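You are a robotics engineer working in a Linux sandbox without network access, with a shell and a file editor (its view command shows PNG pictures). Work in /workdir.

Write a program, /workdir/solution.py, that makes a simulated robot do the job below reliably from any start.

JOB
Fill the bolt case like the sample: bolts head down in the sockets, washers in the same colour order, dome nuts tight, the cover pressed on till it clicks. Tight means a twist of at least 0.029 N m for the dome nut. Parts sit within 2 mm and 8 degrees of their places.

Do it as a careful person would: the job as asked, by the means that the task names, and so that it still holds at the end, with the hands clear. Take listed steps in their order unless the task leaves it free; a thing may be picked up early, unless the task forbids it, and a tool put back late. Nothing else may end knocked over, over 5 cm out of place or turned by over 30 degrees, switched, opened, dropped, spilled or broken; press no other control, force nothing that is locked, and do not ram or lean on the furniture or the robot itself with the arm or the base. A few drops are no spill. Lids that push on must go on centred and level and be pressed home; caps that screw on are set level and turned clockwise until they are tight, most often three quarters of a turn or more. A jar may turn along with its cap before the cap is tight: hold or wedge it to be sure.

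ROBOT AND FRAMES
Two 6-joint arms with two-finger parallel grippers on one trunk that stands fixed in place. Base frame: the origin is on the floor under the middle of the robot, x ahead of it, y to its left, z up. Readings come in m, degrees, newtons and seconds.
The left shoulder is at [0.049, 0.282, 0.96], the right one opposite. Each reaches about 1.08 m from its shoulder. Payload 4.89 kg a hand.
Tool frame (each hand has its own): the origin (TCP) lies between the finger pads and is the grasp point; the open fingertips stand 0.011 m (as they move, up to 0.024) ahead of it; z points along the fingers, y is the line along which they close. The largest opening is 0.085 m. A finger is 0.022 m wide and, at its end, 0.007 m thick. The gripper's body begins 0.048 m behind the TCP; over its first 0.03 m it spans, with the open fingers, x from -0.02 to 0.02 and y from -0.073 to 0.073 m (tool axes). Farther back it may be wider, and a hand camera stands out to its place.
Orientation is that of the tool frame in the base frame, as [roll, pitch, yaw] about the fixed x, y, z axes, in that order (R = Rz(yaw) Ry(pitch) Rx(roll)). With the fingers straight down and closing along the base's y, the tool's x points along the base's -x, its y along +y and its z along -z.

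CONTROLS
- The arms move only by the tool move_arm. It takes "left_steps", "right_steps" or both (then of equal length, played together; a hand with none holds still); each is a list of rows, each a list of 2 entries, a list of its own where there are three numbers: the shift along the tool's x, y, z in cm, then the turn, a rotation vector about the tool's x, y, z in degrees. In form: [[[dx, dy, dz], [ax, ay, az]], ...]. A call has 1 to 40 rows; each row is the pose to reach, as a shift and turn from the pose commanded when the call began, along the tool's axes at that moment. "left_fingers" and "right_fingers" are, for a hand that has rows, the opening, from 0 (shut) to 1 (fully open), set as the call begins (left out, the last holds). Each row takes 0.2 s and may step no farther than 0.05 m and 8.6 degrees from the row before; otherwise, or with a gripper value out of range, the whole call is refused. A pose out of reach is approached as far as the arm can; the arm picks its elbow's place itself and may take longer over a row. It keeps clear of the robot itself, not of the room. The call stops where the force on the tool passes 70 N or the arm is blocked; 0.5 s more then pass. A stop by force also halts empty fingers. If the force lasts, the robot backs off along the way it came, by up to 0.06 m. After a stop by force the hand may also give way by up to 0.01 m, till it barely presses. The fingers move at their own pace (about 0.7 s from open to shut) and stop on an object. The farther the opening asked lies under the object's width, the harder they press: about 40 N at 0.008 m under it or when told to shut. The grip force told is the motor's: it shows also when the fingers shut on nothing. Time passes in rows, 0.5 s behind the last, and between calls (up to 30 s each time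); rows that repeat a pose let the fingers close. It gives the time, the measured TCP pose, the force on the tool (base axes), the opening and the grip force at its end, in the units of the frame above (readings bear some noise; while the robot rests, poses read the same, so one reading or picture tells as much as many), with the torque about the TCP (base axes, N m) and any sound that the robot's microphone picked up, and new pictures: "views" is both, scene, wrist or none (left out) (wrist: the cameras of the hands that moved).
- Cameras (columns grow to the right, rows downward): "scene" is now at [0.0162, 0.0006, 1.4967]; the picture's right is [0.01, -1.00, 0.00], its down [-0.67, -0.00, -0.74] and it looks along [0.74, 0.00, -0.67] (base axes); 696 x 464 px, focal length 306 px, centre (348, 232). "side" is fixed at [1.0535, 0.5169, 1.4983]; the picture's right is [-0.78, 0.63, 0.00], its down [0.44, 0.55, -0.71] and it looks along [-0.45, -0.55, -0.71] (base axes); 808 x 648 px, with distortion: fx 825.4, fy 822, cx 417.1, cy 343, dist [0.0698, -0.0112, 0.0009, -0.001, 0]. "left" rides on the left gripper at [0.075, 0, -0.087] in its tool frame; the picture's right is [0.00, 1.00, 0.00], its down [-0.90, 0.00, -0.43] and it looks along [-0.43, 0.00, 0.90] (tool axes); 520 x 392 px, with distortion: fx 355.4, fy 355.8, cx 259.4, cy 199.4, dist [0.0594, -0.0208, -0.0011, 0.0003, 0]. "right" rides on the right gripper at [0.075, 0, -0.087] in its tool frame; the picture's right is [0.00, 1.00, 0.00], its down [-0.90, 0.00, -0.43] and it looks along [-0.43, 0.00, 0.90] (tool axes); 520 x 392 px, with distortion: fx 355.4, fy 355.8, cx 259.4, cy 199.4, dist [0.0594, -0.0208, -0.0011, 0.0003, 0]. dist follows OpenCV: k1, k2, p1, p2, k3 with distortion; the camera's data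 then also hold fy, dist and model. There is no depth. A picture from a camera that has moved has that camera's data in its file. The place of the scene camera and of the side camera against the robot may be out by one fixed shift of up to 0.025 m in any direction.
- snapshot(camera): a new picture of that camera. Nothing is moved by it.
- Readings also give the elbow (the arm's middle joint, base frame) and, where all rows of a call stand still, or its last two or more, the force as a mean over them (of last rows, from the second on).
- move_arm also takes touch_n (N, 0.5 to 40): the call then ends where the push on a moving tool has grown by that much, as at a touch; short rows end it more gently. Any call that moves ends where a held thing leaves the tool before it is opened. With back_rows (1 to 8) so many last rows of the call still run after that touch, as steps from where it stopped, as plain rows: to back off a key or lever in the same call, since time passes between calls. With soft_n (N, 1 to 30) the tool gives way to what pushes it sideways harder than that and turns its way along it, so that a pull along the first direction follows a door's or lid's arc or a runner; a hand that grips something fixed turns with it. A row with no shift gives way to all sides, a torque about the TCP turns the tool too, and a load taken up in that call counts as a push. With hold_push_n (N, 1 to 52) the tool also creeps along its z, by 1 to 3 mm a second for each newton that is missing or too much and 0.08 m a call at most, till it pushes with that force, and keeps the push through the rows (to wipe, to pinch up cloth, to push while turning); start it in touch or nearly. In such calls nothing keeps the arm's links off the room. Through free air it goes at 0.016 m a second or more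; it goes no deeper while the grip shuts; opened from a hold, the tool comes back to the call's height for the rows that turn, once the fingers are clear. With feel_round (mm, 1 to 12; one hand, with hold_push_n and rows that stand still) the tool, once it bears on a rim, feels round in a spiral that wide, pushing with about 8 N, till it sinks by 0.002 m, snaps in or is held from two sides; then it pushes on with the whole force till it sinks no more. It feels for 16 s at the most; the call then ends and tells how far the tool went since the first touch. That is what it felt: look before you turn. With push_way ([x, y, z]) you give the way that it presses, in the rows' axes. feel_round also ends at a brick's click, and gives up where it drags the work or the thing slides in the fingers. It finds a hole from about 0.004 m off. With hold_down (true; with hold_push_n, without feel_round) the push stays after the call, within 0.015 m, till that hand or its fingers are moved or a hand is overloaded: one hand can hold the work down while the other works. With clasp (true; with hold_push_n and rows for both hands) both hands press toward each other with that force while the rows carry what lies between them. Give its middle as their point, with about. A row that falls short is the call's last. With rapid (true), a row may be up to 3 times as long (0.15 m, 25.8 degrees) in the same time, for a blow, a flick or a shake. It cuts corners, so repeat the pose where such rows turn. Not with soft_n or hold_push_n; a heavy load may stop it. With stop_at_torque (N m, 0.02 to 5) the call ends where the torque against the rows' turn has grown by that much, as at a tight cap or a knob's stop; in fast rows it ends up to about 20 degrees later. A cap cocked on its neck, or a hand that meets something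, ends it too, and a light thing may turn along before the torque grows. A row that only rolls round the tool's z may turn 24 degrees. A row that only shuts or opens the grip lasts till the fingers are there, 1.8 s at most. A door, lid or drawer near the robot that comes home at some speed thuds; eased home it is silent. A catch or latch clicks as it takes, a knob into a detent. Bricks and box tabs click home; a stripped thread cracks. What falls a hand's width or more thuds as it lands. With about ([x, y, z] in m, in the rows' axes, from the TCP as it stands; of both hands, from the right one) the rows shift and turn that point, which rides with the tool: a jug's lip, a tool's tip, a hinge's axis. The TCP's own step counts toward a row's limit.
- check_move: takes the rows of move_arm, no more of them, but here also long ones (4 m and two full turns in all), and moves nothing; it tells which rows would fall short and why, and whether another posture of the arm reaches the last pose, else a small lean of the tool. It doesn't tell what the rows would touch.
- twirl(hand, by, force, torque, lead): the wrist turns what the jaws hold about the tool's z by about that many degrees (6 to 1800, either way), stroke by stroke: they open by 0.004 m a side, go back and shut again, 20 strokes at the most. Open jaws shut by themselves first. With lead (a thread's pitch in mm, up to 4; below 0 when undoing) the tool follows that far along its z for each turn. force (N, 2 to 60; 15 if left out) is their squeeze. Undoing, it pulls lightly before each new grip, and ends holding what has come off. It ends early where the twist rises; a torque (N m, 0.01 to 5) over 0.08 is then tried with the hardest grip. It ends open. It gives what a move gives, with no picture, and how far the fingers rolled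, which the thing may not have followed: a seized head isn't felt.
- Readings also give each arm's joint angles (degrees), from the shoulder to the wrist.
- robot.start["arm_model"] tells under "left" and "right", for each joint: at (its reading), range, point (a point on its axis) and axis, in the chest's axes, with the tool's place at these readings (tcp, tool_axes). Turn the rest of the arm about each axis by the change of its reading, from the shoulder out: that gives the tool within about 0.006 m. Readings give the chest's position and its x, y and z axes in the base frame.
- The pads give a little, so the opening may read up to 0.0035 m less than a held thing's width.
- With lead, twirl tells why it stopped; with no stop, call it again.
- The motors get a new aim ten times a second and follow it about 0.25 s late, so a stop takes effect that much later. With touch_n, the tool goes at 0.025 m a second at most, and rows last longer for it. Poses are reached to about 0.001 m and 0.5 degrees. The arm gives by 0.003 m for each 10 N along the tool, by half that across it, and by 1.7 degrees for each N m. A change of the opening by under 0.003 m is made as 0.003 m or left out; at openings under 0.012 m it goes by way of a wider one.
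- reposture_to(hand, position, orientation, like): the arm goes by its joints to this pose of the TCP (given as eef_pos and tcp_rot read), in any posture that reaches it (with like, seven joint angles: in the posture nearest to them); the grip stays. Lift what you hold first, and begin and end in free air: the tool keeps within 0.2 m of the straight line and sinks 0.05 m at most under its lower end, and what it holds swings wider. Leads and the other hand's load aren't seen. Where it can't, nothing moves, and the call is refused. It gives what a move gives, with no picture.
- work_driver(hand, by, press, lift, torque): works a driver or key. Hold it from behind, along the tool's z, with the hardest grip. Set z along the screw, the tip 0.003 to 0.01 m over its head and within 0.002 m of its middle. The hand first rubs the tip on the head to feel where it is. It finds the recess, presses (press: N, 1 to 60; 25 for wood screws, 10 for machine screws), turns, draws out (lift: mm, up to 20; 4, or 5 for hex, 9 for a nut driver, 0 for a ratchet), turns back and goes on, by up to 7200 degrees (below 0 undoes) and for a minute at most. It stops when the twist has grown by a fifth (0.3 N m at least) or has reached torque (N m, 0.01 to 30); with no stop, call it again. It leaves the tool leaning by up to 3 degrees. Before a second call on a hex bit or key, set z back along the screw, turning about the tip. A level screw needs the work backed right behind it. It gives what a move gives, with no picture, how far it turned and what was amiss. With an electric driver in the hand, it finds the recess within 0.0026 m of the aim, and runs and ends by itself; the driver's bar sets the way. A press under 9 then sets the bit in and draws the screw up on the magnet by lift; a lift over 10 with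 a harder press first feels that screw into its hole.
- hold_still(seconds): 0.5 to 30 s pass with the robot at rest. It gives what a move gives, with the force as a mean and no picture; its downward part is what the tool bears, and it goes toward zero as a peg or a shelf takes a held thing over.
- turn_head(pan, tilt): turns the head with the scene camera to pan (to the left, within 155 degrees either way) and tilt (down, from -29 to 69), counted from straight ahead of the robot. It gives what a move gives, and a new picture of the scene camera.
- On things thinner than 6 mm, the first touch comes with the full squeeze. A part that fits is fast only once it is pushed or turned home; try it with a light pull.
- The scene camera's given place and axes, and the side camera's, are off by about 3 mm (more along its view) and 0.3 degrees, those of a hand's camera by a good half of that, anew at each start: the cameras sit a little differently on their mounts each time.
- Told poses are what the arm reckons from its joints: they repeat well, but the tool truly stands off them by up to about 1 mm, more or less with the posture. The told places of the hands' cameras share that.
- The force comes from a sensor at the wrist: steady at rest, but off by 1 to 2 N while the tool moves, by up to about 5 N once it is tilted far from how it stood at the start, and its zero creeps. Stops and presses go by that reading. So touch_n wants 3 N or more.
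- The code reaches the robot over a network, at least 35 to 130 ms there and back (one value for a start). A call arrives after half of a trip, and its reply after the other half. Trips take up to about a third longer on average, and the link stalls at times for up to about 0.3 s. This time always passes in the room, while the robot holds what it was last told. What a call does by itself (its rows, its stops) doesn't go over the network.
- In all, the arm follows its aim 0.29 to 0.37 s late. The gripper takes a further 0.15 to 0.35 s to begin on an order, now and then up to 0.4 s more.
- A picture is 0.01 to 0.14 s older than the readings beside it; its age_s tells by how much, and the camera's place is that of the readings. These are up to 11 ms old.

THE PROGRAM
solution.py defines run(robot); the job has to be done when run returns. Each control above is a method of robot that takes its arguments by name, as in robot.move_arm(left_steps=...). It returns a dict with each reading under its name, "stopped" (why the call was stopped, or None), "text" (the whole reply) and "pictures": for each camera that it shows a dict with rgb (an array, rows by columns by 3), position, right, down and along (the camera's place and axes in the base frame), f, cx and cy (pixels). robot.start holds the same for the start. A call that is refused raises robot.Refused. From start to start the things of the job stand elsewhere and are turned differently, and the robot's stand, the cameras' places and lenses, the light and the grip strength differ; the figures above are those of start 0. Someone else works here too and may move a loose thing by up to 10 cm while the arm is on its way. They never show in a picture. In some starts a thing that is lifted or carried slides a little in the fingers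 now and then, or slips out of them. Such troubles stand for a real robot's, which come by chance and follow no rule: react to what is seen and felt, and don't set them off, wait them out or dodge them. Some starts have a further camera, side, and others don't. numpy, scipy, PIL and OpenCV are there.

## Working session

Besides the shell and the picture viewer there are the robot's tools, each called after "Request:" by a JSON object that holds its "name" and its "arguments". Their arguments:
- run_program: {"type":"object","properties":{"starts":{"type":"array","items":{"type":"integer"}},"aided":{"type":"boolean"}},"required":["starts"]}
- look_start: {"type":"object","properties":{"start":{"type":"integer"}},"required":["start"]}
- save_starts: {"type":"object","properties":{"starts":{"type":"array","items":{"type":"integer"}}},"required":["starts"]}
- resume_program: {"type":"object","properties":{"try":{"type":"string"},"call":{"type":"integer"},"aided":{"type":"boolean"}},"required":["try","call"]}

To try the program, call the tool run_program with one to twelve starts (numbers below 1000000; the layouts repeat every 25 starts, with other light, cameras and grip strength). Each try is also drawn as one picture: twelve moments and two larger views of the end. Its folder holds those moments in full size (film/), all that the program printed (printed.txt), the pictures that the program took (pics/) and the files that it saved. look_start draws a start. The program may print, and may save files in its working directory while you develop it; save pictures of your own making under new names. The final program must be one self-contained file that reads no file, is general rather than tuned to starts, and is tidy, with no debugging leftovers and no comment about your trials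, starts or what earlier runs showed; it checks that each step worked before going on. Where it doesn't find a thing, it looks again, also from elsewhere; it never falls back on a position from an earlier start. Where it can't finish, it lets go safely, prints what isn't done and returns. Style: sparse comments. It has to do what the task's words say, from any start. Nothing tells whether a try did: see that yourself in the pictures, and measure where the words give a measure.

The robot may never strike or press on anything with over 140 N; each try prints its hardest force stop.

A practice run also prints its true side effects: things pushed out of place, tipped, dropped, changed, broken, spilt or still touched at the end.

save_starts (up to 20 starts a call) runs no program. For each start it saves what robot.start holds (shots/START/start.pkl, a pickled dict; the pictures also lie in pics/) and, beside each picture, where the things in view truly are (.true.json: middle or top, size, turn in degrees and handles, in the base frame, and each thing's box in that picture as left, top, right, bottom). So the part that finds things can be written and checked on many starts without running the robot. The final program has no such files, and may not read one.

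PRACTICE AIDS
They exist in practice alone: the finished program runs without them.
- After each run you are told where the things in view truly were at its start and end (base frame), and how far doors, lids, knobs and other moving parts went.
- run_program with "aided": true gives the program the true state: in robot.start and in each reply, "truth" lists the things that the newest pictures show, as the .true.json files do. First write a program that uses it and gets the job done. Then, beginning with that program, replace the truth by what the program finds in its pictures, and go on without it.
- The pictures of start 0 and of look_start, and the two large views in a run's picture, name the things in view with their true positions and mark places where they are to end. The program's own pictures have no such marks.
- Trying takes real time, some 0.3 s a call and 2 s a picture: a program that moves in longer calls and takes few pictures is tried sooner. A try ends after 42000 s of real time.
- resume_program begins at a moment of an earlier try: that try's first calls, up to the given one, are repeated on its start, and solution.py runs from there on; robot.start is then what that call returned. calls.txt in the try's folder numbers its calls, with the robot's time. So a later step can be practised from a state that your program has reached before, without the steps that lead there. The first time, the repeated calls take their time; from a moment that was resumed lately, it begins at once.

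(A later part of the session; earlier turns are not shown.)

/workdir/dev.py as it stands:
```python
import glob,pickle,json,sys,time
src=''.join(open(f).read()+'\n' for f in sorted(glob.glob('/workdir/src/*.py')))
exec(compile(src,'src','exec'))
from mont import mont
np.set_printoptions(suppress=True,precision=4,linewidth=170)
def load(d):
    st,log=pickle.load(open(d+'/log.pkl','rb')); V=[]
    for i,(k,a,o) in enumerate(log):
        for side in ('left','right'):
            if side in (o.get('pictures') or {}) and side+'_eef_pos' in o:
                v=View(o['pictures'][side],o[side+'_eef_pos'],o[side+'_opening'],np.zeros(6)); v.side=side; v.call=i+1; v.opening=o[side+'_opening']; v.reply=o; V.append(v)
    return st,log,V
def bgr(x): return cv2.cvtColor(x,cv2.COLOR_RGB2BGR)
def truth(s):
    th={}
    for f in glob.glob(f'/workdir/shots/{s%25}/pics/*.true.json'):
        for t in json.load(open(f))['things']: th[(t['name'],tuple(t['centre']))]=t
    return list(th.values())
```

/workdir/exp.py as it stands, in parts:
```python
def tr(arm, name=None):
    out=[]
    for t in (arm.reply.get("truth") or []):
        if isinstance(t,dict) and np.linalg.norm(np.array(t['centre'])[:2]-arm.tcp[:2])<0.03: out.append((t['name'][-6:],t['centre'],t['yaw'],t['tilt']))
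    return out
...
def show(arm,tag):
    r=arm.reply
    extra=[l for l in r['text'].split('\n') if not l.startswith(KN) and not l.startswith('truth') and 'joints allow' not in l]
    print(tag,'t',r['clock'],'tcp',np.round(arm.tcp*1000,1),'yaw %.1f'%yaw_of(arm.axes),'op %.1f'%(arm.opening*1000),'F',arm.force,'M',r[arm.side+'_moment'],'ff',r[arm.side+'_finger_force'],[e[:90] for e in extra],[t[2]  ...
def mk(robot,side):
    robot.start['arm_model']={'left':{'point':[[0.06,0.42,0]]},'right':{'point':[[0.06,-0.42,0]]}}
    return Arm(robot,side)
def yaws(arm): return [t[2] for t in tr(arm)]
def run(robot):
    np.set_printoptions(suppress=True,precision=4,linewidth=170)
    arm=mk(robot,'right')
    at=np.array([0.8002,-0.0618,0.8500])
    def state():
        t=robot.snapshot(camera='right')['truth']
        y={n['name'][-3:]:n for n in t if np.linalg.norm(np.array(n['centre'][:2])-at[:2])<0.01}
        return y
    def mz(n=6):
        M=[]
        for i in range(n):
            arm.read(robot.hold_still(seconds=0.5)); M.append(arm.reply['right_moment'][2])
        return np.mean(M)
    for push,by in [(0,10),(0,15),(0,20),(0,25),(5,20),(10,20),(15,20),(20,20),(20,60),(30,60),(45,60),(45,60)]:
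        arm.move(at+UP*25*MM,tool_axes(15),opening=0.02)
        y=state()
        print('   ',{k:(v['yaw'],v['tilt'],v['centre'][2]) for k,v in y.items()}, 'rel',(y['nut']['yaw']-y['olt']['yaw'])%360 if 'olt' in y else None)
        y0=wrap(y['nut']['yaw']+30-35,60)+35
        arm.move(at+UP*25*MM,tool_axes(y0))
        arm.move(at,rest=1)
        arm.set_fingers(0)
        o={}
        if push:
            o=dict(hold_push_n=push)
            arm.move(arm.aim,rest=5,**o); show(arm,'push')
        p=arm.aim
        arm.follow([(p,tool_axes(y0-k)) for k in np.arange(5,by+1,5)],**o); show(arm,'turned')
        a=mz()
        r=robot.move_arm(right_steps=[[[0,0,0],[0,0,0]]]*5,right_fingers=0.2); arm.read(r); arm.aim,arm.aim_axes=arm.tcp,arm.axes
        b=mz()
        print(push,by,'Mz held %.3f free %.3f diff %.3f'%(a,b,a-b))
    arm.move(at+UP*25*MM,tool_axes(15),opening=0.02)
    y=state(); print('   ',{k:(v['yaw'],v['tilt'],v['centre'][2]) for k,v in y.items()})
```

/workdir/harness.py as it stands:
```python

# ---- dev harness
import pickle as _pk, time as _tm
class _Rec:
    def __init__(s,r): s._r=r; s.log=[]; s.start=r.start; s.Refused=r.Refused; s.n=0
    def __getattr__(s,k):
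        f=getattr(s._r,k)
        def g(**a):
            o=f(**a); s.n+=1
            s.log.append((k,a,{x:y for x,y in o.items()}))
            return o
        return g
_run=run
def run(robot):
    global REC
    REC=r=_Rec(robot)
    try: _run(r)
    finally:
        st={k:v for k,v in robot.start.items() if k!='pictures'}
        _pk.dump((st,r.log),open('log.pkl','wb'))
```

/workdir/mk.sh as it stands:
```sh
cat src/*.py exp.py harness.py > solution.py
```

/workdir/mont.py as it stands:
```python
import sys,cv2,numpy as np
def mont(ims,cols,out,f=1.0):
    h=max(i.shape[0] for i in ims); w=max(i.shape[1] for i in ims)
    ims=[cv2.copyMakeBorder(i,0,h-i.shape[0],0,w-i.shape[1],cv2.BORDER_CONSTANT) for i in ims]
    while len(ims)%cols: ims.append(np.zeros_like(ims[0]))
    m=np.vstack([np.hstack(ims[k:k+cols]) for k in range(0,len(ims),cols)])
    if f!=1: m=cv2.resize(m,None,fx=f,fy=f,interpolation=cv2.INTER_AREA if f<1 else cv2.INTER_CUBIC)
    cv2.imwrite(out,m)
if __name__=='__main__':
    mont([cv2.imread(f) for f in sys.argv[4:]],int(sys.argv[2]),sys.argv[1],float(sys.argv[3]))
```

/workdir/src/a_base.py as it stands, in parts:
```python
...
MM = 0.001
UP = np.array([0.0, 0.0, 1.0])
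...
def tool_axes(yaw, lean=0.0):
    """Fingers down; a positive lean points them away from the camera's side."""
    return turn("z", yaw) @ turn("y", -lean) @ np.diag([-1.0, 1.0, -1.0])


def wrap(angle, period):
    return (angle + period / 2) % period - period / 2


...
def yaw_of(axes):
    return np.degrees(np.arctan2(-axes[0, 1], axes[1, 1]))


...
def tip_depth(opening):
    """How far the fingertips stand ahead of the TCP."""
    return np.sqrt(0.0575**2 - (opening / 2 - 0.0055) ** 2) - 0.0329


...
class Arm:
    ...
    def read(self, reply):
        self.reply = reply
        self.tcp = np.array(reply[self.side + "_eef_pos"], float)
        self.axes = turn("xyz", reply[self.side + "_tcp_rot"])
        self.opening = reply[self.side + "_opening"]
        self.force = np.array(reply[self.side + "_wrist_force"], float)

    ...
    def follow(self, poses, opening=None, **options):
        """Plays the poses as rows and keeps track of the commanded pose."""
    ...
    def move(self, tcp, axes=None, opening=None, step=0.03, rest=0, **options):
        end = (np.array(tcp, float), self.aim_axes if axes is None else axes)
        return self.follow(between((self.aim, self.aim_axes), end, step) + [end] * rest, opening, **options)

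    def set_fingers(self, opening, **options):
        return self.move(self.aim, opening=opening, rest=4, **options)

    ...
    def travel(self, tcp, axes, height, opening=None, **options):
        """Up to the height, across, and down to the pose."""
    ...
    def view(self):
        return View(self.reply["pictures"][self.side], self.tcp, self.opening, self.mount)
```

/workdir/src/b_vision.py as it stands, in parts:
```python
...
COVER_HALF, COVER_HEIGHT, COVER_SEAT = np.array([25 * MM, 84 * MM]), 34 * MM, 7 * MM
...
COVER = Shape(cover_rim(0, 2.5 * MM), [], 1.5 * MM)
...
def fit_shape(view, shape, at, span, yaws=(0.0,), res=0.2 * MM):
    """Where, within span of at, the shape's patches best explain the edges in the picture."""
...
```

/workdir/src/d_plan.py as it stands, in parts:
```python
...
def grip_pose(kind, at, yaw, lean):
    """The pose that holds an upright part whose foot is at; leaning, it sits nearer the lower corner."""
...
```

Request:
{"name": "resume_program", "arguments": {"try": "008_start0", "call": 110, "aided": true}}

```text
start 0: the program ran to its end; ended at 728 s after 238 calls; force stops 0; side effects: none; picture: runs/012_start0/film.png
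truly, at the start (base frame, m): short plate bolt middle [0.772, 0.265, 0.808], turned 87.0 degrees; blue trim washer middle [0.706, 0.177, 0.803], turned 92.0 degrees; short plate bolt middle [0.742, -0.201, 0.808], turned 65.0 degrees; red trim washer middle [0.768, 0.203, 0.803], turned 68.0 degrees; short plate bolt middle [0.817, 0.252, 0.808], turned -137.0 degrees; purple trim washer middle [0.736, 0.255, 0.803], turned -92.0 degrees; short plate bolt middle [0.705, 0.217, 0.808], turned 70.0 degrees; green trim washer middle [0.811, 0.146, 0.803], turned 136.0 degrees; dome nut middle [0.778, -0.147, 0.806], turned -98.0 degrees; dome nut middle [0.867, -0.206, 0.806], turned 45.0 degrees; dome nut middle [0.912, -0.23, 0.806], turned 61.0 degrees; dome nut middle [0.782, -0.201, 0.806], turned 43.0 degrees; clear case cover middle [0.716, 0.051, 0.817], turned -86.0 degrees; bolt case tray middle [0.8, -0.005, 0.81], turned -90.0 degrees; finished sample middle [0.895, -0.005, 0.834], turned -90.0 degrees
truly, at the end (base frame, m): short plate bolt middle [0.8, 0.052, 0.821], turned 90.0 degrees; blue trim washer middle [0.799, 0.053, 0.82], turned 77.0 degrees; red trim washer middle [0.768, 0.203, 0.803], turned 68.0 degrees; purple trim washer middle [0.736, 0.255, 0.803], turned -92.0 degrees; short plate bolt middle [0.705, 0.217, 0.808], turned 70.0 degrees; green trim washer middle [0.8, -0.062, 0.822], turned -41.0 degrees; dome nut middle [0.778, -0.147, 0.806], turned -98.0 degrees; dome nut middle [0.867, -0.206, 0.806], turned 45.0 degrees; dome nut middle [0.912, -0.23, 0.806], turned 61.0 degrees; dome nut middle [0.803, -0.061, 0.831], turned -169.0 degrees; clear case cover middle [0.716, 0.051, 0.817], turned -86.0 degrees; bolt case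 tray middle [0.8, -0.005, 0.81], turned -90.0 degrees; finished sample middle [0.895, -0.005, 0.834], turned -90.0 degrees; packing slip middle [0.985, -0.045, 0.8], turned -87.0 degrees; parcel scale tare button middle [0.969, 0.075, 0.819], slid to -0.0 (shut 0.0, open 0.002); ink pad middle [1.03, -0.185, 0.808], turned -90.0 degrees
truly, parts that move: parcel scale tare button slides from 0 (shut) to 2 (open) mm: -0 at the start, -0 to -0 on the way, -0 at the end
0.017
    {'her': (126.0, 0, 0.82), 'nut': (28.0, 0, 0.829)} rel None
push t 538.6 tcp [800.5 -61.4 849.3] yaw 58.0 op 9.9 F [-1.6 -1.3 10.1] M [0.03, 0.11, 0.01] ff 39.8 [] [126.0, 28.0]
turned t 540.2 tcp [800.4 -61.6 849.3] yaw 38.3 op 9.9 F [-2.1 -1.2  9.4] M [-0.06, 0.19, 0.03] ff 39.9 [] [111.0, 9.0]
10 20 Mz held 0.020 free 0.000 diff 0.020
    {'her': (126.0, 0, 0.82), 'nut': (24.0, 0, 0.829)} rel None
push t 565.8 tcp [800.2 -62.  849.9] yaw 54.0 op 9.9 F [-0.3 -2.  14.9] M [0.08, 0.09, 0.01] ff 39.7 [] [127.0, 24.0]
turned t 567.4 tcp [799.9 -61.9 849.9] yaw 34.2 op 9.9 F [-1.9 -2.2 14.8] M [0.02, 0.17, 0.05] ff 39.5 [] [113.0, 5.0]
15 20 Mz held 0.025 free -0.013 diff 0.038
    {'her': (124.0, 0, 0.82), 'nut': (16.0, 0, 0.829)} rel None
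push t 592.9 tcp [800.4 -61.8 849.7] yaw 45.7 op 9.9 F [-5.4 -2.8 20.4] M [0.01, 0.17, 0.02] ff 39.9 [] [124.0, 16.0]
turned t 594.5 tcp [800.4 -61.5 849.2] yaw 26.2 op 9.9 F [-4.3 -3.6 20.4] M [0.05, 0.24, 0.05] ff 40.0 [] [115.0, -2.0]
20 20 Mz held 0.023 free 0.000 diff 0.023
    {'her': (124.0, 0, 0.82), 'nut': (7.0, 0, 0.829)} rel None
push t 620.1 tcp [800.4 -61.5 849.9] yaw 37.2 op 9.9 F [-4.5 -2.8 18.8] M [0.07, 0.21, 0.01] ff 40.5 [] [124.0, 7.0]
turned t 623.3 tcp [800.6 -61.5 849.1] yaw -22.6 op 10.4 F [-4.4 -3.7 20.4] M [0.08, 0.22, 0.05] ff 39.7 [] [80.0, -50.0]
20 60 Mz held -0.013 free -0.010 diff -0.003
    {'her': (72.0, 0, 0.82), 'nut': (-57.0, 0, 0.829)} rel None
push t 648.6 tcp [800.5 -61.4 847.8] yaw 33.2 op 9.9 F [-8.4 -4.  30.3] M [-0.01, 0.19, 0.01] ff 40.1 [] [72.0, -57.0]
turned t 651.8 tcp [800.8 -61.1 847.8] yaw -27.0 op 9.9 F [-4.8 -1.1 31.2] M [-0.04, 0.18, 0.1] ff 39.7 [] [14.0, -116.0]
30 60 Mz held 0.022 free -0.003 diff 0.025
    {'her': (9.0, 0, 0.82), 'nut': (-120.0, 0, 0.829)} rel None
push t 677.1 tcp [800.4 -62.  848. ] yaw 29.8 op 9.9 F [-12.   -6.   45.3] M [0.01, 0.34, 0.01] ff 39.0 [] [9.0, -120.0]
turned t 680.3 tcp [800.6 -61.6 847.9] yaw -29.4 op 10.4 F [-7.9 -2.6 45.2] M [-0.12, 0.36, 0.2] ff 40.0 [] [-47.0, -177.0]
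45 60 Mz held 0.075 free 0.028 diff 0.047
    {'her': (-27.0, 12, 0.833), 'nut': (-156.0, 12, 0.842)} rel None
push t 706.4 tcp [800.9 -61.8 837.3] yaw 54.0 op 19.2 F [-6.8 -5.2 39.4] M [0.13, 0.49, 0.07] ff 39.0 [] [15.0, -113.0]
turned t 709.6 tcp [802.3 -61.8 837.3] yaw -5.1 op 18.9 F [-5.1 -5.1 46. ] M [-0.06, 0.37, 0.45] ff 37.7 [] [-42.0, -169.0]
45 60 Mz held 0.450 free -0.025 diff 0.475
    {'her': (-41.0, 15, 0.822), 'nut': (-169.0, 15, 0.831)}
```

```bash
cd /workdir && cat runs/012_start0/printed.txt | cut -c1-250
```

```text
    {'her': (129.0, 0, 0.82), 'nut': (33.0, 0, 0.829)} rel None
turned t 411.8 tcp [800.  -61.3 850.4] yaw 53.2 op 9.9 F [-0.9 -0.4  0.8] M [0.05, -0.09, 0.02] ff 39.8 [] [119.0, 23.0]
0 10 Mz held 0.018 free 0.013 diff 0.005
    {'her': (123.0, 0, 0.82), 'nut': (27.0, 0, 0.829)} rel None
turned t 437.0 tcp [800.2 -62.  849.9] yaw 42.1 op 9.9 F [-0.3 -0.6 -0.3] M [0.02, 0.03, 0.04] ff 39.9 [] [108.0, 12.0]
0 15 Mz held 0.033 free 0.013 diff 0.020
    {'her': (131.0, 0, 0.82), 'nut': (35.0, 0, 0.829)} rel None
turned t 461.0 tcp [799.9 -62.2 849.8] yaw -15.0 op 9.9 F [-0.6 -1.1  0.8] M [0.12, -0.05, 0.02] ff 39.3 [] [111.0, 15.0]
0 20 Mz held 0.020 free -0.005 diff 0.025
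    {'her': (127.0, 0, 0.82), 'nut': (31.0, 0, 0.829)} rel None
turned t 486.5 tcp [799.9 -61.7 849.9] yaw 36.0 op 9.9 F [-0.3 -0.4  0.5] M [0.04, 0.01, 0.02] ff 39.8 [] [103.0, 6.0]
0 25 Mz held 0.012 free -0.003 diff 0.015
    {'her': (128.0, 0, 0.82), 'nut': (31.0, 0, 0.829)} rel None
push t 511.4 tcp [800.9 -61.6 849.9] yaw 61.2 op 9.9 F [-0.9 -0.9  4.8] M [0.06, -0.08, 0.02] ff 40.0 [] [128.0, 31.0]
turned t 513.0 tcp [800.7 -61.7 849.7] yaw 41.1 op 9.9 F [-2.1 -1.6  5.9] M [0.06, 0.06, 0.04] ff 39.6 [] [109.0, 11.0]
5 20 Mz held 0.030 free 0.013 diff 0.017
    {'her': (126.0, 0, 0.82), 'nut': (28.0, 0, 0.829)} rel None
push t 538.6 tcp [800.5 -61.4 849.3] yaw 58.0 op 9.9 F [-1.6 -1.3 10.1] M [0.03, 0.11, 0.01] ff 39.8 [] [126.0, 28.0]
turned t 540.2 tcp [800.4 -61.6 849.3] yaw 38.3 op 9.9 F [-2.1 -1.2  9.4] M [-0.06, 0.19, 0.03] ff 39.9 [] [111.0, 9.0]
10 20 Mz held 0.020 free 0.000 diff 0.020
    {'her': (126.0, 0, 0.82), 'nut': (24.0, 0, 0.829)} rel None
push t 565.8 tcp [800.2 -62.  849.9] yaw 54.0 op 9.9 F [-0.3 -2.  14.9] M [0.08, 0.09, 0.01] ff 39.7 [] [127.0, 24.0]
turned t 567.4 tcp [799.9 -61.9 849.9] yaw 34.2 op 9.9 F [-1.9 -2.2 14.8] M [0.02, 0.17, 0.05] ff 39.5 [] [113.0, 5.0]
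15 20 Mz held 0.025 free -0.013 diff 0.038
    {'her': (124.0, 0, 0.82), 'nut': (16.0, 0, 0.829)} rel None
push t 592.9 tcp [800.4 -61.8 849.7] yaw 45.7 op 9.9 F [-5.4 -2.8 20.4] M [0.01, 0.17, 0.02] ff 39.9 [] [124.0, 16.0]
turned t 594.5 tcp [800.4 -61.5 849.2] yaw 26.2 op 9.9 F [-4.3 -3.6 20.4] M [0.05, 0.24, 0.05] ff 40.0 [] [115.0, -2.0]
20 20 Mz held 0.023 free 0.000 diff 0.023
    {'her': (124.0, 0, 0.82), 'nut': (7.0, 0, 0.829)} rel None
push t 620.1 tcp [800.4 -61.5 849.9] yaw 37.2 op 9.9 F [-4.5 -2.8 18.8] M [0.07, 0.21, 0.01] ff 40.5 [] [124.0, 7.0]
turned t 623.3 tcp [800.6 -61.5 849.1] yaw -22.6 op 10.4 F [-4.4 -3.7 20.4] M [0.08, 0.22, 0.05] ff 39.7 [] [80.0, -50.0]
20 60 Mz held -0.013 free -0.010 diff -0.003
    {'her': (72.0, 0, 0.82), 'nut': (-57.0, 0, 0.829)} rel None
push t 648.6 tcp [800.5 -61.4 847.8] yaw 33.2 op 9.9 F [-8.4 -4.  30.3] M [-0.01, 0.19, 0.01] ff 40.1 [] [72.0, -57.0]
turned t 651.8 tcp [800.8 -61.1 847.8] yaw -27.0 op 9.9 F [-4.8 -1.1 31.2] M [-0.04, 0.18, 0.1] ff 39.7 [] [14.0, -116.0]
30 60 Mz held 0.022 free -0.003 diff 0.025
    {'her': (9.0, 0, 0.82), 'nut': (-120.0, 0, 0.829)} rel None
push t 677.1 tcp [800.4 -62.  848. ] yaw 29.8 op 9.9 F [-12.   -6.   45.3] M [0.01, 0.34, 0.01] ff 39.0 [] [9.0, -120.0]
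turned t 680.3 tcp [800.6 -61.6 847.9] yaw -29.4 op 10.4 F [-7.9 -2.6 45.2] M [-0.12, 0.36, 0.2] ff 40.0 [] [-47.0, -177.0]
45 60 Mz held 0.075 free 0.028 diff 0.047
    {'her': (-27.0, 12, 0.833), 'nut': (-156.0, 12, 0.842)} rel None
push t 706.4 tcp [800.9 -61.8 837.3] yaw 54.0 op 19.2 F [-6.8 -5.2 39.4] M [0.13, 0.49, 0.07] ff 39.0 [] [15.0, -113.0]
turned t 709.6 tcp [802.3 -61.8 837.3] yaw -5.1 op 18.9 F [-5.1 -5.1 46. ] M [-0.06, 0.37, 0.45] ff 37.7 [] [-42.0, -169.0]
45 60 Mz held 0.450 free -0.025 diff 0.475
    {'her': (-41.0, 15, 0.822), 'nut': (-169.0, 15, 0.831)}
```

```bash
cd /workdir && python - <<'E'
s=open('exp.py').read()
s=s[:s.index('def run(robot)')]
s+='''def run(robot):
    np.set_printoptions(suppress=True,precision=4,linewidth=170)
    arm=mk(robot,'right')
    at=np.array([0.8002,-0.0618,0.8263])
    def state():
        t=robot.snapshot(camera='right')['truth']
        return {n['name'][-3:]:n for n in t if np.linalg.norm(np.array(n['centre'][:2])-at[:2])<0.01}
    def rel():
        t={n[0][-3:]:n for n in tr(arm)}
        return [t[k][2] if k in t else None for k in ('olt','her','nut')],t['nut'][1][2] if 'nut' in t else None,t['nut'][3] if 'nut' in t else None
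    def mz(): 
        M=np.array(arm.reply['right_moment']); return 'Mz %.3f Mt %.3f'%(M[2],-M@arm.axes[:,2])
    lean=12
    y=state(); y0=wrap(y['nut']['yaw']+30-80,60)+80
    arm.move(arm.tcp+UP*20*MM,opening=0.018)
    p,a=grip_pose('nut',at,y0,lean); arm.move(p+UP*20*MM,a); arm.move(p,a,rest=1)
    yaw=y0
    for n in range(16):
        push=12
        arm.set_fingers(0)
        way=(arm.aim_axes.T@-UP).tolist()
        arm.move(arm.aim,rest=3,hold_push_n=push,push_way=way); m0=mz()
        foot=arm.aim_axes.T@(at-arm.aim); foot[1]=0
        goal=yaw-120
        poses=[(at-tool_axes(k,lean)@foot,tool_axes(k,lean)) for k in np.linspace(yaw,goal,17)[1:]]
        arm.follow(poses,hold_push_n=push,push_way=way,stop_at_torque=0.06)
        done=yaw-yaw_of(arm.axes)
        print(n,'turned %.1f'%done,m0,'->',mz(),arm.force,'z %.1f op %.1f'%(arm.tcp[2]*1000,arm.opening*1000),str(arm.reply['stopped'])[:60],rel(),end=' ')
        arm.set_fingers(0.016); print('free',mz(),rel())
        at[2]=max(at[2]-done/360*MM,0.8233)
        now=yaw_of(arm.axes); yaw=now+60*np.round((80-now)/60)
        arm.follow([grip_pose('nut',at,k,lean) for k in np.linspace(now,yaw,18)[1:]]+[grip_pose('nut',at,yaw,lean)],0.016)
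    arm.move(arm.aim+UP*30*MM,views='wrist'); print(rel())
'''
open('exp.py','w').write(s)
E
sh mk.sh
```

```text
(no output)
```

Request:
{"name": "resume_program", "arguments": {"try": "008_start0", "call": 104, "aided": true}}

```text
start 0: the program ran to its end; ended at 543 s after 85 calls; force stops 0; side effects: none; picture: runs/013_start0/film.png
truly, at the start (base frame, m): short plate bolt middle [0.772, 0.265, 0.808], turned 87.0 degrees; blue trim washer middle [0.706, 0.177, 0.803], turned 92.0 degrees; short plate bolt middle [0.742, -0.201, 0.808], turned 65.0 degrees; red trim washer middle [0.768, 0.203, 0.803], turned 68.0 degrees; short plate bolt middle [0.817, 0.252, 0.808], turned -137.0 degrees; purple trim washer middle [0.736, 0.255, 0.803], turned -92.0 degrees; short plate bolt middle [0.705, 0.217, 0.808], turned 70.0 degrees; green trim washer middle [0.811, 0.146, 0.803], turned 136.0 degrees; dome nut middle [0.778, -0.147, 0.806], turned -98.0 degrees; dome nut middle [0.867, -0.206, 0.806], turned 45.0 degrees; dome nut middle [0.912, -0.23, 0.806], turned 61.0 degrees; dome nut middle [0.782, -0.201, 0.806], turned 43.0 degrees; clear case cover middle [0.716, 0.051, 0.817], turned -86.0 degrees; bolt case tray middle [0.8, -0.005, 0.81], turned -90.0 degrees; finished sample middle [0.895, -0.005, 0.834], turned -90.0 degrees
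truly, at the end (base frame, m): short plate bolt middle [0.801, 0.052, 0.821], turned 90.0 degrees; blue trim washer middle [0.8, 0.052, 0.82], turned 77.0 degrees; short plate bolt middle [0.742, -0.201, 0.808], turned 65.0 degrees; red trim washer middle [0.768, 0.203, 0.803], turned 68.0 degrees; short plate bolt middle [0.8, -0.062, 0.821], turned -153.0 degrees; purple trim washer middle [0.736, 0.255, 0.803], turned -92.0 degrees; short plate bolt middle [0.705, 0.217, 0.808], turned 70.0 degrees; green trim washer middle [0.8, -0.061, 0.82], turned -149.0 degrees; dome nut middle [0.778, -0.147, 0.806], turned -98.0 degrees; dome nut middle [0.867, -0.206, 0.806], turned 45.0 degrees; dome nut middle [0.912, -0.23, 0.806], turned 61.0 degrees; dome nut middle [0.8, -0.062, 0.829], turned 25.0 degrees; clear case cover middle [0.716, 0.051, 0.817], turned -86.0 degrees; bolt case tray middle [0.8, -0.005, 0.81], turned -90.0 degrees; finished sample middle [0.895, -0.005, 0.834], turned -90.0 degrees; packing slip middle [0.985, -0.045, 0.8], turned -87.0 degrees
truly, parts that move: parcel scale tare button slides from 0 (shut) to 2 (open) mm: -0 at the start, -0 to -0 on the way, -0 at the end
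Mt -0.024 -> Mz 0.050 Mt 0.048 [-3.  -2.6 13. ] z 849.1 op 9.9 None ([-159.0, -5.0, 114.0], 0.831, 1) free Mz 0.010 Mt 0.004 ([-152.0, 2.0, 121.0], 0.831, 0)
6 turned 103.6 Mz 0.000 Mt -0.033 -> Mz 0.040 Mt -0.000 [ 0.1 -2.   1.2] z 849.2 op 9.9 stopped in row 15 (right hand): the torque grew by the amoun ([-154.0, 99.0, 11.0], 0.83, 1) free Mz 0.010 Mt 0.007 ([-154.0, 99.0, 11.0], 0.83, 0)
7 turned 119.7 Mz 0.020 Mt -0.008 -> Mz 0.010 Mt 0.006 [-0.4 -0.1 11.6] z 850.7 op 9.9 None ([-154.0, 99.0, -109.0], 0.829, 1) free Mz 0.030 Mt 0.016 ([-154.0, 99.0, -109.0], 0.83, 0)
8 turned 3.6 Mz -0.010 Mt -0.038 -> Mz 0.010 Mt 0.003 [-0.3 -3.   1. ] z 849.3 op 9.9 stopped in row 3 (right hand): the torque grew by the amount ([-145.0, 170.0, -113.0], 0.83, 1) free Mz 0.000 Mt -0.010 ([-145.0, 170.0, -113.0], 0.83, 0)
9 turned 119.9 Mz 0.000 Mt -0.032 -> Mz 0.030 Mt 0.021 [-0.3 -1.3  9.6] z 849.5 op 9.9 None ([-150.0, 169.0, 127.0], 0.829, 0) free Mz 0.020 Mt 0.013 ([-150.0, 169.0, 127.0], 0.83, 2)
10 turned 6.4 Mz -0.040 Mt -0.051 -> Mz 0.020 Mt -0.014 [ 0.8 -2.1  1.5] z 849.2 op 9.9 stopped in row 3 (right hand): the torque grew by the amount ([-144.0, -140.0, 120.0], 0.829, 1) free Mz 0.030 Mt 0.000 ([-145.0, -141.0, 118.0], 0.83, 0)
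11 turned 101.9 Mz 0.020 Mt 0.007 -> Mz 0.010 Mt -0.001 [-0.3 -0.9  1.6] z 849.5 op 9.9 stopped in row 15 (right hand): the torque grew by the amoun ([-172.0, -168.0, 20.0], 0.829, 0) free Mz 0.000 Mt -0.012 ([-148.0, -144.0, 44.0], 0.829, 0)
12 turned 5.6 Mz -0.020 Mt -0.033 -> Mz -0.010 Mt -0.031 [ 0.2 -1.7  1.2] z 850.7 op 11.5 stopped in row 3 (right hand): the torque grew by the amount ([-149.0, -145.0, 38.0], 0.829, 0) free Mz 0.000 Mt -0.016 ([-149.0, -145.0, 38.0], 0.829, 0)
13 turned 1.8 Mz -0.010 Mt -0.030 -> Mz -0.010 Mt -0.022 [ 0.3 -1.6  1.7] z 850.5 op 11.5 stopped in row 2 (right hand): the torque grew by the amount ([-151.0, -147.0, 36.0], 0.829, 0) free Mz 0.000 Mt -0.006 ([-150.0, -147.0, 37.0], 0.829, 0)
14 turned 9.7 Mz 0.000 Mt -0.030 -> Mz 0.040 Mt -0.024 [ 1.5 -0.9  1. ] z 850.4 op 11.5 stopped in row 3 (right hand): the torque grew by the amount ([-156.0, -152.0, 26.0], 0.829, 0) free Mz 0.020 Mt -0.016 ([-156.0, -152.0, 27.0], 0.829, 0)
15 turned 12.4 Mz 0.030 Mt -0.024 -> Mz 0.050 Mt 0.006 [ 1.6 -1.7  0.7] z 850.3 op 11.5 stopped in row 3 (right hand): the torque grew by the amount ([-164.0, -160.0, 14.0], 0.829, 0) free Mz 0.040 Mt -0.008 ([-153.0, -149.0, 25.0], 0.829, 0)
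([-153.0, -149.0, 25.0], 0.829, 0)
```

```bash
cd /workdir && cat runs/013_start0/printed.txt | cut -c1-270 | head -8
```

```text
0 turned 119.7 Mz 0.000 Mt -0.027 -> Mz 0.010 Mt 0.029 [ 0.1 -1.3 11.6] z 852.7 op 9.9 None ([-156.0, 118.0, -72.0], 0.831, 1) free Mz 0.020 Mt 0.022 ([-156.0, 119.0, -71.0], 0.832, 0)
1 turned 68.0 Mz 0.010 Mt -0.018 -> Mz 0.000 Mt 0.007 [-0.3 -0.2  1.4] z 849.1 op 9.9 stopped in row 11 (right hand): the torque grew by the amoun ([-151.0, -165.0, -139.0], 0.832, 0) free Mz 0.000 Mt -0.017 ([-151.0, -165.0, -139.0], 0.832, 0)
2 turned 119.7 Mz 0.020 Mt -0.028 -> Mz 0.040 Mt 0.020 [-2.1 -1.  11.7] z 851.9 op 9.9 None ([-151.0, -165.0, 101.0], 0.831, 1) free Mz 0.040 Mt 0.013 ([-151.0, -165.0, 101.0], 0.832, 0)
3 turned 107.4 Mz 0.010 Mt -0.018 -> Mz 0.020 Mt 0.003 [-0.9 -0.5  1.7] z 849.1 op 9.9 stopped in row 15 (right hand): the torque grew by the amoun ([-154.0, -63.0, -7.0], 0.831, 2) free Mz 0.000 Mt -0.013 ([-154.0, -63.0, -7.0], 0.831, 0)
4 turned 119.9 Mz 0.020 Mt -0.028 -> Mz 0.020 Mt 0.009 [-1.1  0.5 12.2] z 851.5 op 9.9 None ([-154.0, -62.0, -127.0], 0.83, 1) free Mz 0.010 Mt -0.001 ([-154.0, -62.0, -127.0], 0.831, 0)
5 turned 119.8 Mz 0.020 Mt -0.024 -> Mz 0.050 Mt 0.048 [-3.  -2.6 13. ] z 849.1 op 9.9 None ([-159.0, -5.0, 114.0], 0.831, 1) free Mz 0.010 Mt 0.004 ([-152.0, 2.0, 121.0], 0.831, 0)
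6 turned 103.6 Mz 0.000 Mt -0.033 -> Mz 0.040 Mt -0.000 [ 0.1 -2.   1.2] z 849.2 op 9.9 stopped in row 15 (right hand): the torque grew by the amoun ([-154.0, 99.0, 11.0], 0.83, 1) free Mz 0.010 Mt 0.007 ([-154.0, 99.0, 11.0], 0.83, 0)
7 turned 119.7 Mz 0.020 Mt -0.008 -> Mz 0.010 Mt 0.006 [-0.4 -0.1 11.6] z 850.7 op 9.9 None ([-154.0, 99.0, -109.0], 0.829, 1) free Mz 0.030 Mt 0.016 ([-154.0, 99.0, -109.0], 0.83, 0)
```

```bash
cd /workdir && python - <<'E'
s=open('exp.py').read()
s=s[:s.index('def run(robot)')]
s+='''def cov(arm): return [(t['centre'],t['yaw'],t['tilt'],t['foot_top_z']) for t in arm.reply['truth'] if 'cover' in t['name']]
def run(robot):
    np.set_printoptions(suppress=True,precision=4,linewidth=170)
    arm=mk(robot,'right'); arm.mount=np.array([-0.813,0.5916,0.5791,0.1888,4.6504,2.0277])*MM
    at=np.array([0.716,0.051,0.8]); yaw=4
    p,a=grip_pose('cover',at,yaw+90,0)
    arm.travel(p+UP*0.1,a,0.92,0.066,views='wrist')
    fit=fit_shape(arm.view(),COVER,at,3*MM,yaw+np.arange(-2,2.1,0.5),0.35*MM); print(fit,cov(arm))
    arm.move(p+UP*0.04,a,views='wrist',rest=1)
    f2=fit_shape(arm.view(),COVER,at,3*MM,yaw+np.arange(-2,2.1,0.5),0.35*MM); print(f2)
    p,a=grip_pose('cover',fit.at,fit.yaw+90,0)
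    arm.move(p,a,step=0.01,rest=1,views='wrist'); show(arm,'down')
    arm.set_fingers(0.046,views='wrist'); show(arm,'grip'); print(cov(arm))
    tray=np.array([0.8002,-0.0049,0.8])
    q,a=grip_pose('cover',tray+UP*COVER_SEAT,90,0)
    arm.travel(q+UP*0.04,a,0.9,views='wrist'); show(arm,'hover'); print(cov(arm))
    arm.move(q+UP*0.012,step=0.005,views='wrist',touch_n=4); show(arm,'near'); print(cov(arm))
    arm.move(q-UP*0.005,step=0.001,views='wrist',touch_n=4); show(arm,'touch'); print(cov(arm),q)
    arm.set_fingers(0.06,views='wrist'); show(arm,'open'); print(cov(arm))
    arm.move(arm.aim+UP*0.05,views='wrist'); print(cov(arm))
    top=tray+UP*(COVER_SEAT+COVER_HEIGHT+tip_depth(0))
    arm.set_fingers(0)
    arm.move(top+UP*0.012)
    arm.move(top-UP*0.005,step=0.001,touch_n=3,views='wrist'); show(arm,'touch'); print(cov(arm),top)
    for f in (8,15,22,30,38,45,52):
        arm.move(arm.aim,rest=8,hold_push_n=f); show(arm,'push %d'%f); print(cov(arm))
    arm.move(arm.aim+UP*0.06,views='both'); print(cov(arm))
'''
open('exp.py','w').write(s)
E
sh mk.sh
```

```text
(no output)
```

Request:
{"name": "resume_program", "arguments": {"try": "008_start0", "call": 111, "aided": true}}

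```text
start 0: the program ran to its end; ended at 453 s after 20 calls; force stops 0; side effects: none; picture: runs/014_start0/film.png
truly, at the start (base frame, m): short plate bolt middle [0.772, 0.265, 0.808], turned 87.0 degrees; blue trim washer middle [0.706, 0.177, 0.803], turned 92.0 degrees; short plate bolt middle [0.742, -0.201, 0.808], turned 65.0 degrees; red trim washer middle [0.768, 0.203, 0.803], turned 68.0 degrees; short plate bolt middle [0.817, 0.252, 0.808], turned -137.0 degrees; purple trim washer middle [0.736, 0.255, 0.803], turned -92.0 degrees; short plate bolt middle [0.705, 0.217, 0.808], turned 70.0 degrees; green trim washer middle [0.811, 0.146, 0.803], turned 136.0 degrees; dome nut middle [0.778, -0.147, 0.806], turned -98.0 degrees; dome nut middle [0.867, -0.206, 0.806], turned 45.0 degrees; dome nut middle [0.912, -0.23, 0.806], turned 61.0 degrees; dome nut middle [0.782, -0.201, 0.806], turned 43.0 degrees; clear case cover middle [0.716, 0.051, 0.817], turned -86.0 degrees; bolt case tray middle [0.8, -0.005, 0.81], turned -90.0 degrees; finished sample middle [0.895, -0.005, 0.834], turned -90.0 degrees
truly, at the end (base frame, m): short plate bolt middle [0.801, 0.052, 0.821], turned 90.0 degrees; blue trim washer middle [0.8, 0.053, 0.82], turned 77.0 degrees; red trim washer middle [0.768, 0.203, 0.803], turned 68.0 degrees; purple trim washer middle [0.736, 0.255, 0.803], turned -92.0 degrees; short plate bolt middle [0.705, 0.217, 0.808], turned 70.0 degrees; green trim washer middle [0.801, -0.062, 0.82], turned 130.0 degrees; dome nut middle [0.867, -0.206, 0.806], turned 45.0 degrees; dome nut middle [0.912, -0.23, 0.806], turned 61.0 degrees; dome nut middle [0.8, -0.062, 0.829], turned 34.0 degrees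; clear case cover middle [0.8, -0.005, 0.824], turned -90.0 degrees; bolt case tray middle [0.8, -0.005, 0.81], turned -90.0 degrees; finished sample middle [0.895, -0.005, 0.834], turned -90.0 degrees; parcel scale tare button middle [0.969, 0.075, 0.819], slid to -0.0 (shut 0.0, open 0.002); packing slip middle [0.985, -0.045, 0.8], turned -87.0 degrees; marker pen middle [1.065, -0.045, 0.809], turned -82.0 degrees; ink pad middle [1.03, -0.185, 0.808], turned -90.0 degrees
truly, parts that move: parcel scale tare button slides from 0 (shut) to 2 (open) mm: -0 at the start, -0 to -0 on the way, -0 at the end
-0.03, 0.04] ff 10.8 [] [-85.0]
[([0.715, 0.051, 0.817], -85.0, 0, [0.8, 0.834])]
hover t 417.2 tcp [800.5  -5.2 884. ] yaw 89.9 op 48.8 F [ 0.1 -0.6  0.9] M [0.06, 0.05, 0.0] ff 10.5 [] [-90.0, -90.0]
[([0.8, -0.005, 0.864], -90.0, 0, [0.847, 0.881])]
near t 419.2 tcp [800.7  -5.1 856. ] yaw 89.9 op 49.9 F [ 0.2 -1.1  0.2] M [0.12, 0.04, 0.0] ff 14.4 [] [-90.0, -90.0]
[([0.8, -0.005, 0.836], -90.0, 0, [0.819, 0.853])]
touch t 423.0 tcp [799.9  -5.  845.2] yaw 89.9 op 49.9 F [ 0.3 -0.7  1.4] M [0.07, 0.06, 0.0] ff 14.9 ['stopped in row 15 (right hand): the force on the tool changed by as much as was asked; the'] [-90.0, -90.0]
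[([0.8, -0.005, 0.825], -90.0, 0, [0.808, 0.842])] [ 0.8002 -0.0049  0.8442]
open t 425.2 tcp [799.9  -5.  845.2] yaw 89.9 op 60.5 F [ 0.3 -0.7  0.6] M [0.07, 0.05, 0.0] ff 0.0 [] [-90.0, -90.0]
[([0.8, -0.005, 0.825], -90.0, 0, [0.808, 0.842])]
[([0.8, -0.005, 0.825], -90.0, 0, [0.808, 0.842])]
touch t 433.6 tcp [800.1  -4.7 866.6] yaw 89.9 op 0.0 F [ 0.4 -1.3  1.2] M [0.17, 0.06, 0.01] ff 30.1 ['stopped in row 15 (right hand): the force on the tool changed by as much as was asked; the'] [-90.0, -90.0]
[([0.8, -0.005, 0.825], -90.0, 0, [0.808, 0.842])] [ 0.8002 -0.0049  0.8653]
push 8 t 436.2 tcp [800.6  -4.5 866.3] yaw 89.9 op 0.0 F [-0.2 -1.5  7.9] M [0.1, 0.08, 0.02] ff 29.4 [] [-90.0, -90.0]
[([0.8, -0.004, 0.825], -90.0, 0, [0.808, 0.842])]
push 15 t 438.9 tcp [800.9  -4.7 866. ] yaw 89.9 op 0.0 F [-1.6 -2.7 14.7] M [0.1, 0.1, 0.02] ff 29.8 [] [-90.0, -90.0]
[([0.801, -0.004, 0.825], -90.0, 0, [0.808, 0.842])]
push 22 t 441.5 tcp [800.6  -4.9 864.9] yaw 89.9 op 0.0 F [-4.1 -3.7 22.3] M [0.1, 0.17, 0.01] ff 29.7 ['heard: snap'] [-90.0, -90.0]
[([0.8, -0.005, 0.824], -90.0, 0, [0.807, 0.841])]
push 30 t 444.1 tcp [800.6  -4.9 864.8] yaw 89.9 op 0.0 F [-6.4 -4.8 31. ] M [0.07, 0.23, 0.02] ff 29.8 [] [-90.0, -90.0]
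[([0.8, -0.005, 0.824], -90.0, 0, [0.807, 0.841])]
push 38 t 446.7 tcp [800.5  -4.9 864.7] yaw 89.9 op 0.0 F [-8.1 -5.6 38.1] M [0.05, 0.28, 0.01] ff 29.8 [] [-90.0, -90.0]
[([0.8, -0.005, 0.824], -90.0, 0, [0.807, 0.841])]
push 45 t 449.3 tcp [800.5  -4.9 864.6] yaw 89.9 op 0.0 F [-10.1  -6.5  45. ] M [0.04, 0.29, 0.01] ff 29.9 [] [-90.0, -90.0]
[([0.8, -0.005, 0.824], -90.0, 0, [0.807, 0.841])]
push 52 t 451.9 tcp [800.5  -4.9 864.6] yaw 89.9 op 0.0 F [-12.   -7.3  52.2] M [0.01, 0.33, 0.0] ff 29.6 [] [-90.0, -90.0]
[([0.801, -0.005, 0.824], -90.0, 0, [0.807, 0.841])]
[([0.8, -0.005, 0.824], -90.0, 0, [0.807, 0.841])]
```

```bash
cd /workdir && cat runs/014_start0/printed.txt | cut -c1-270 | head -20; cat > t3.py <<'E'
from dev import *
st,log,V=load('runs/014_start0')
ims=[]
for v in V:
    im=bgr(v.rgb).copy(); cv2.putText(im,str(v.call),(5,15),0,0.5,(255,255,255),1); ims.append(im)
mont(ims[:11],4,'v/a.png',0.85)
E
python t3.py
```

```text
Fit(at=array([0.7159, 0.0503, 0.8   ]), yaw=np.float64(4.511335871182382), energy=np.float64(0.010559686349940626), share=np.float32(0.57161176)) [([0.716, 0.051, 0.817], -86.0, 0, [0.8, 0.834])]
Fit(at=array([0.7158, 0.051 , 0.8   ]), yaw=np.float64(4.504378593061119), energy=np.float64(0.0034833664317157), share=np.float32(0.4272325))
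down t 412.0 tcp [715.8  50.2 836.8] yaw 94.5 op 66.4 F [-0.5 -0.3  0.7] M [0.03, -0.05, 0.02] ff 0.0 [] [-86.0]
grip t 414.4 tcp [715.6  50.2 837. ] yaw 94.5 op 48.8 F [-0.6 -0.5  0.8] M [0.06, -0.03, 0.04] ff 10.8 [] [-85.0]
[([0.715, 0.051, 0.817], -85.0, 0, [0.8, 0.834])]
hover t 417.2 tcp [800.5  -5.2 884. ] yaw 89.9 op 48.8 F [ 0.1 -0.6  0.9] M [0.06, 0.05, 0.0] ff 10.5 [] [-90.0, -90.0]
[([0.8, -0.005, 0.864], -90.0, 0, [0.847, 0.881])]
near t 419.2 tcp [800.7  -5.1 856. ] yaw 89.9 op 49.9 F [ 0.2 -1.1  0.2] M [0.12, 0.04, 0.0] ff 14.4 [] [-90.0, -90.0]
[([0.8, -0.005, 0.836], -90.0, 0, [0.819, 0.853])]
touch t 423.0 tcp [799.9  -5.  845.2] yaw 89.9 op 49.9 F [ 0.3 -0.7  1.4] M [0.07, 0.06, 0.0] ff 14.9 ['stopped in row 15 (right hand): the force on the tool changed by as much as was asked; the'] [-90.0, -90.0]
[([0.8, -0.005, 0.825], -90.0, 0, [0.808, 0.842])] [ 0.8002 -0.0049  0.8442]
open t 425.2 tcp [799.9  -5.  845.2] yaw 89.9 op 60.5 F [ 0.3 -0.7  0.6] M [0.07, 0.05, 0.0] ff 0.0 [] [-90.0, -90.0]
[([0.8, -0.005, 0.825], -90.0, 0, [0.808, 0.842])]
[([0.8, -0.005, 0.825], -90.0, 0, [0.808, 0.842])]
touch t 433.6 tcp [800.1  -4.7 866.6] yaw 89.9 op 0.0 F [ 0.4 -1.3  1.2] M [0.17, 0.06, 0.01] ff 30.1 ['stopped in row 15 (right hand): the force on the tool changed by as much as was asked; the'] [-90.0, -90.0]
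[([0.8, -0.005, 0.825], -90.0, 0, [0.808, 0.842])] [ 0.8002 -0.0049  0.8653]
push 8 t 436.2 tcp [800.6  -4.5 866.3] yaw 89.9 op 0.0 F [-0.2 -1.5  7.9] M [0.1, 0.08, 0.02] ff 29.4 [] [-90.0, -90.0]
[([0.8, -0.004, 0.825], -90.0, 0, [0.808, 0.842])]
push 15 t 438.9 tcp [800.9  -4.7 866. ] yaw 89.9 op 0.0 F [-1.6 -2.7 14.7] M [0.1, 0.1, 0.02] ff 29.8 [] [-90.0, -90.0]
[([0.801, -0.004, 0.825], -90.0, 0, [0.808, 0.842])]
```

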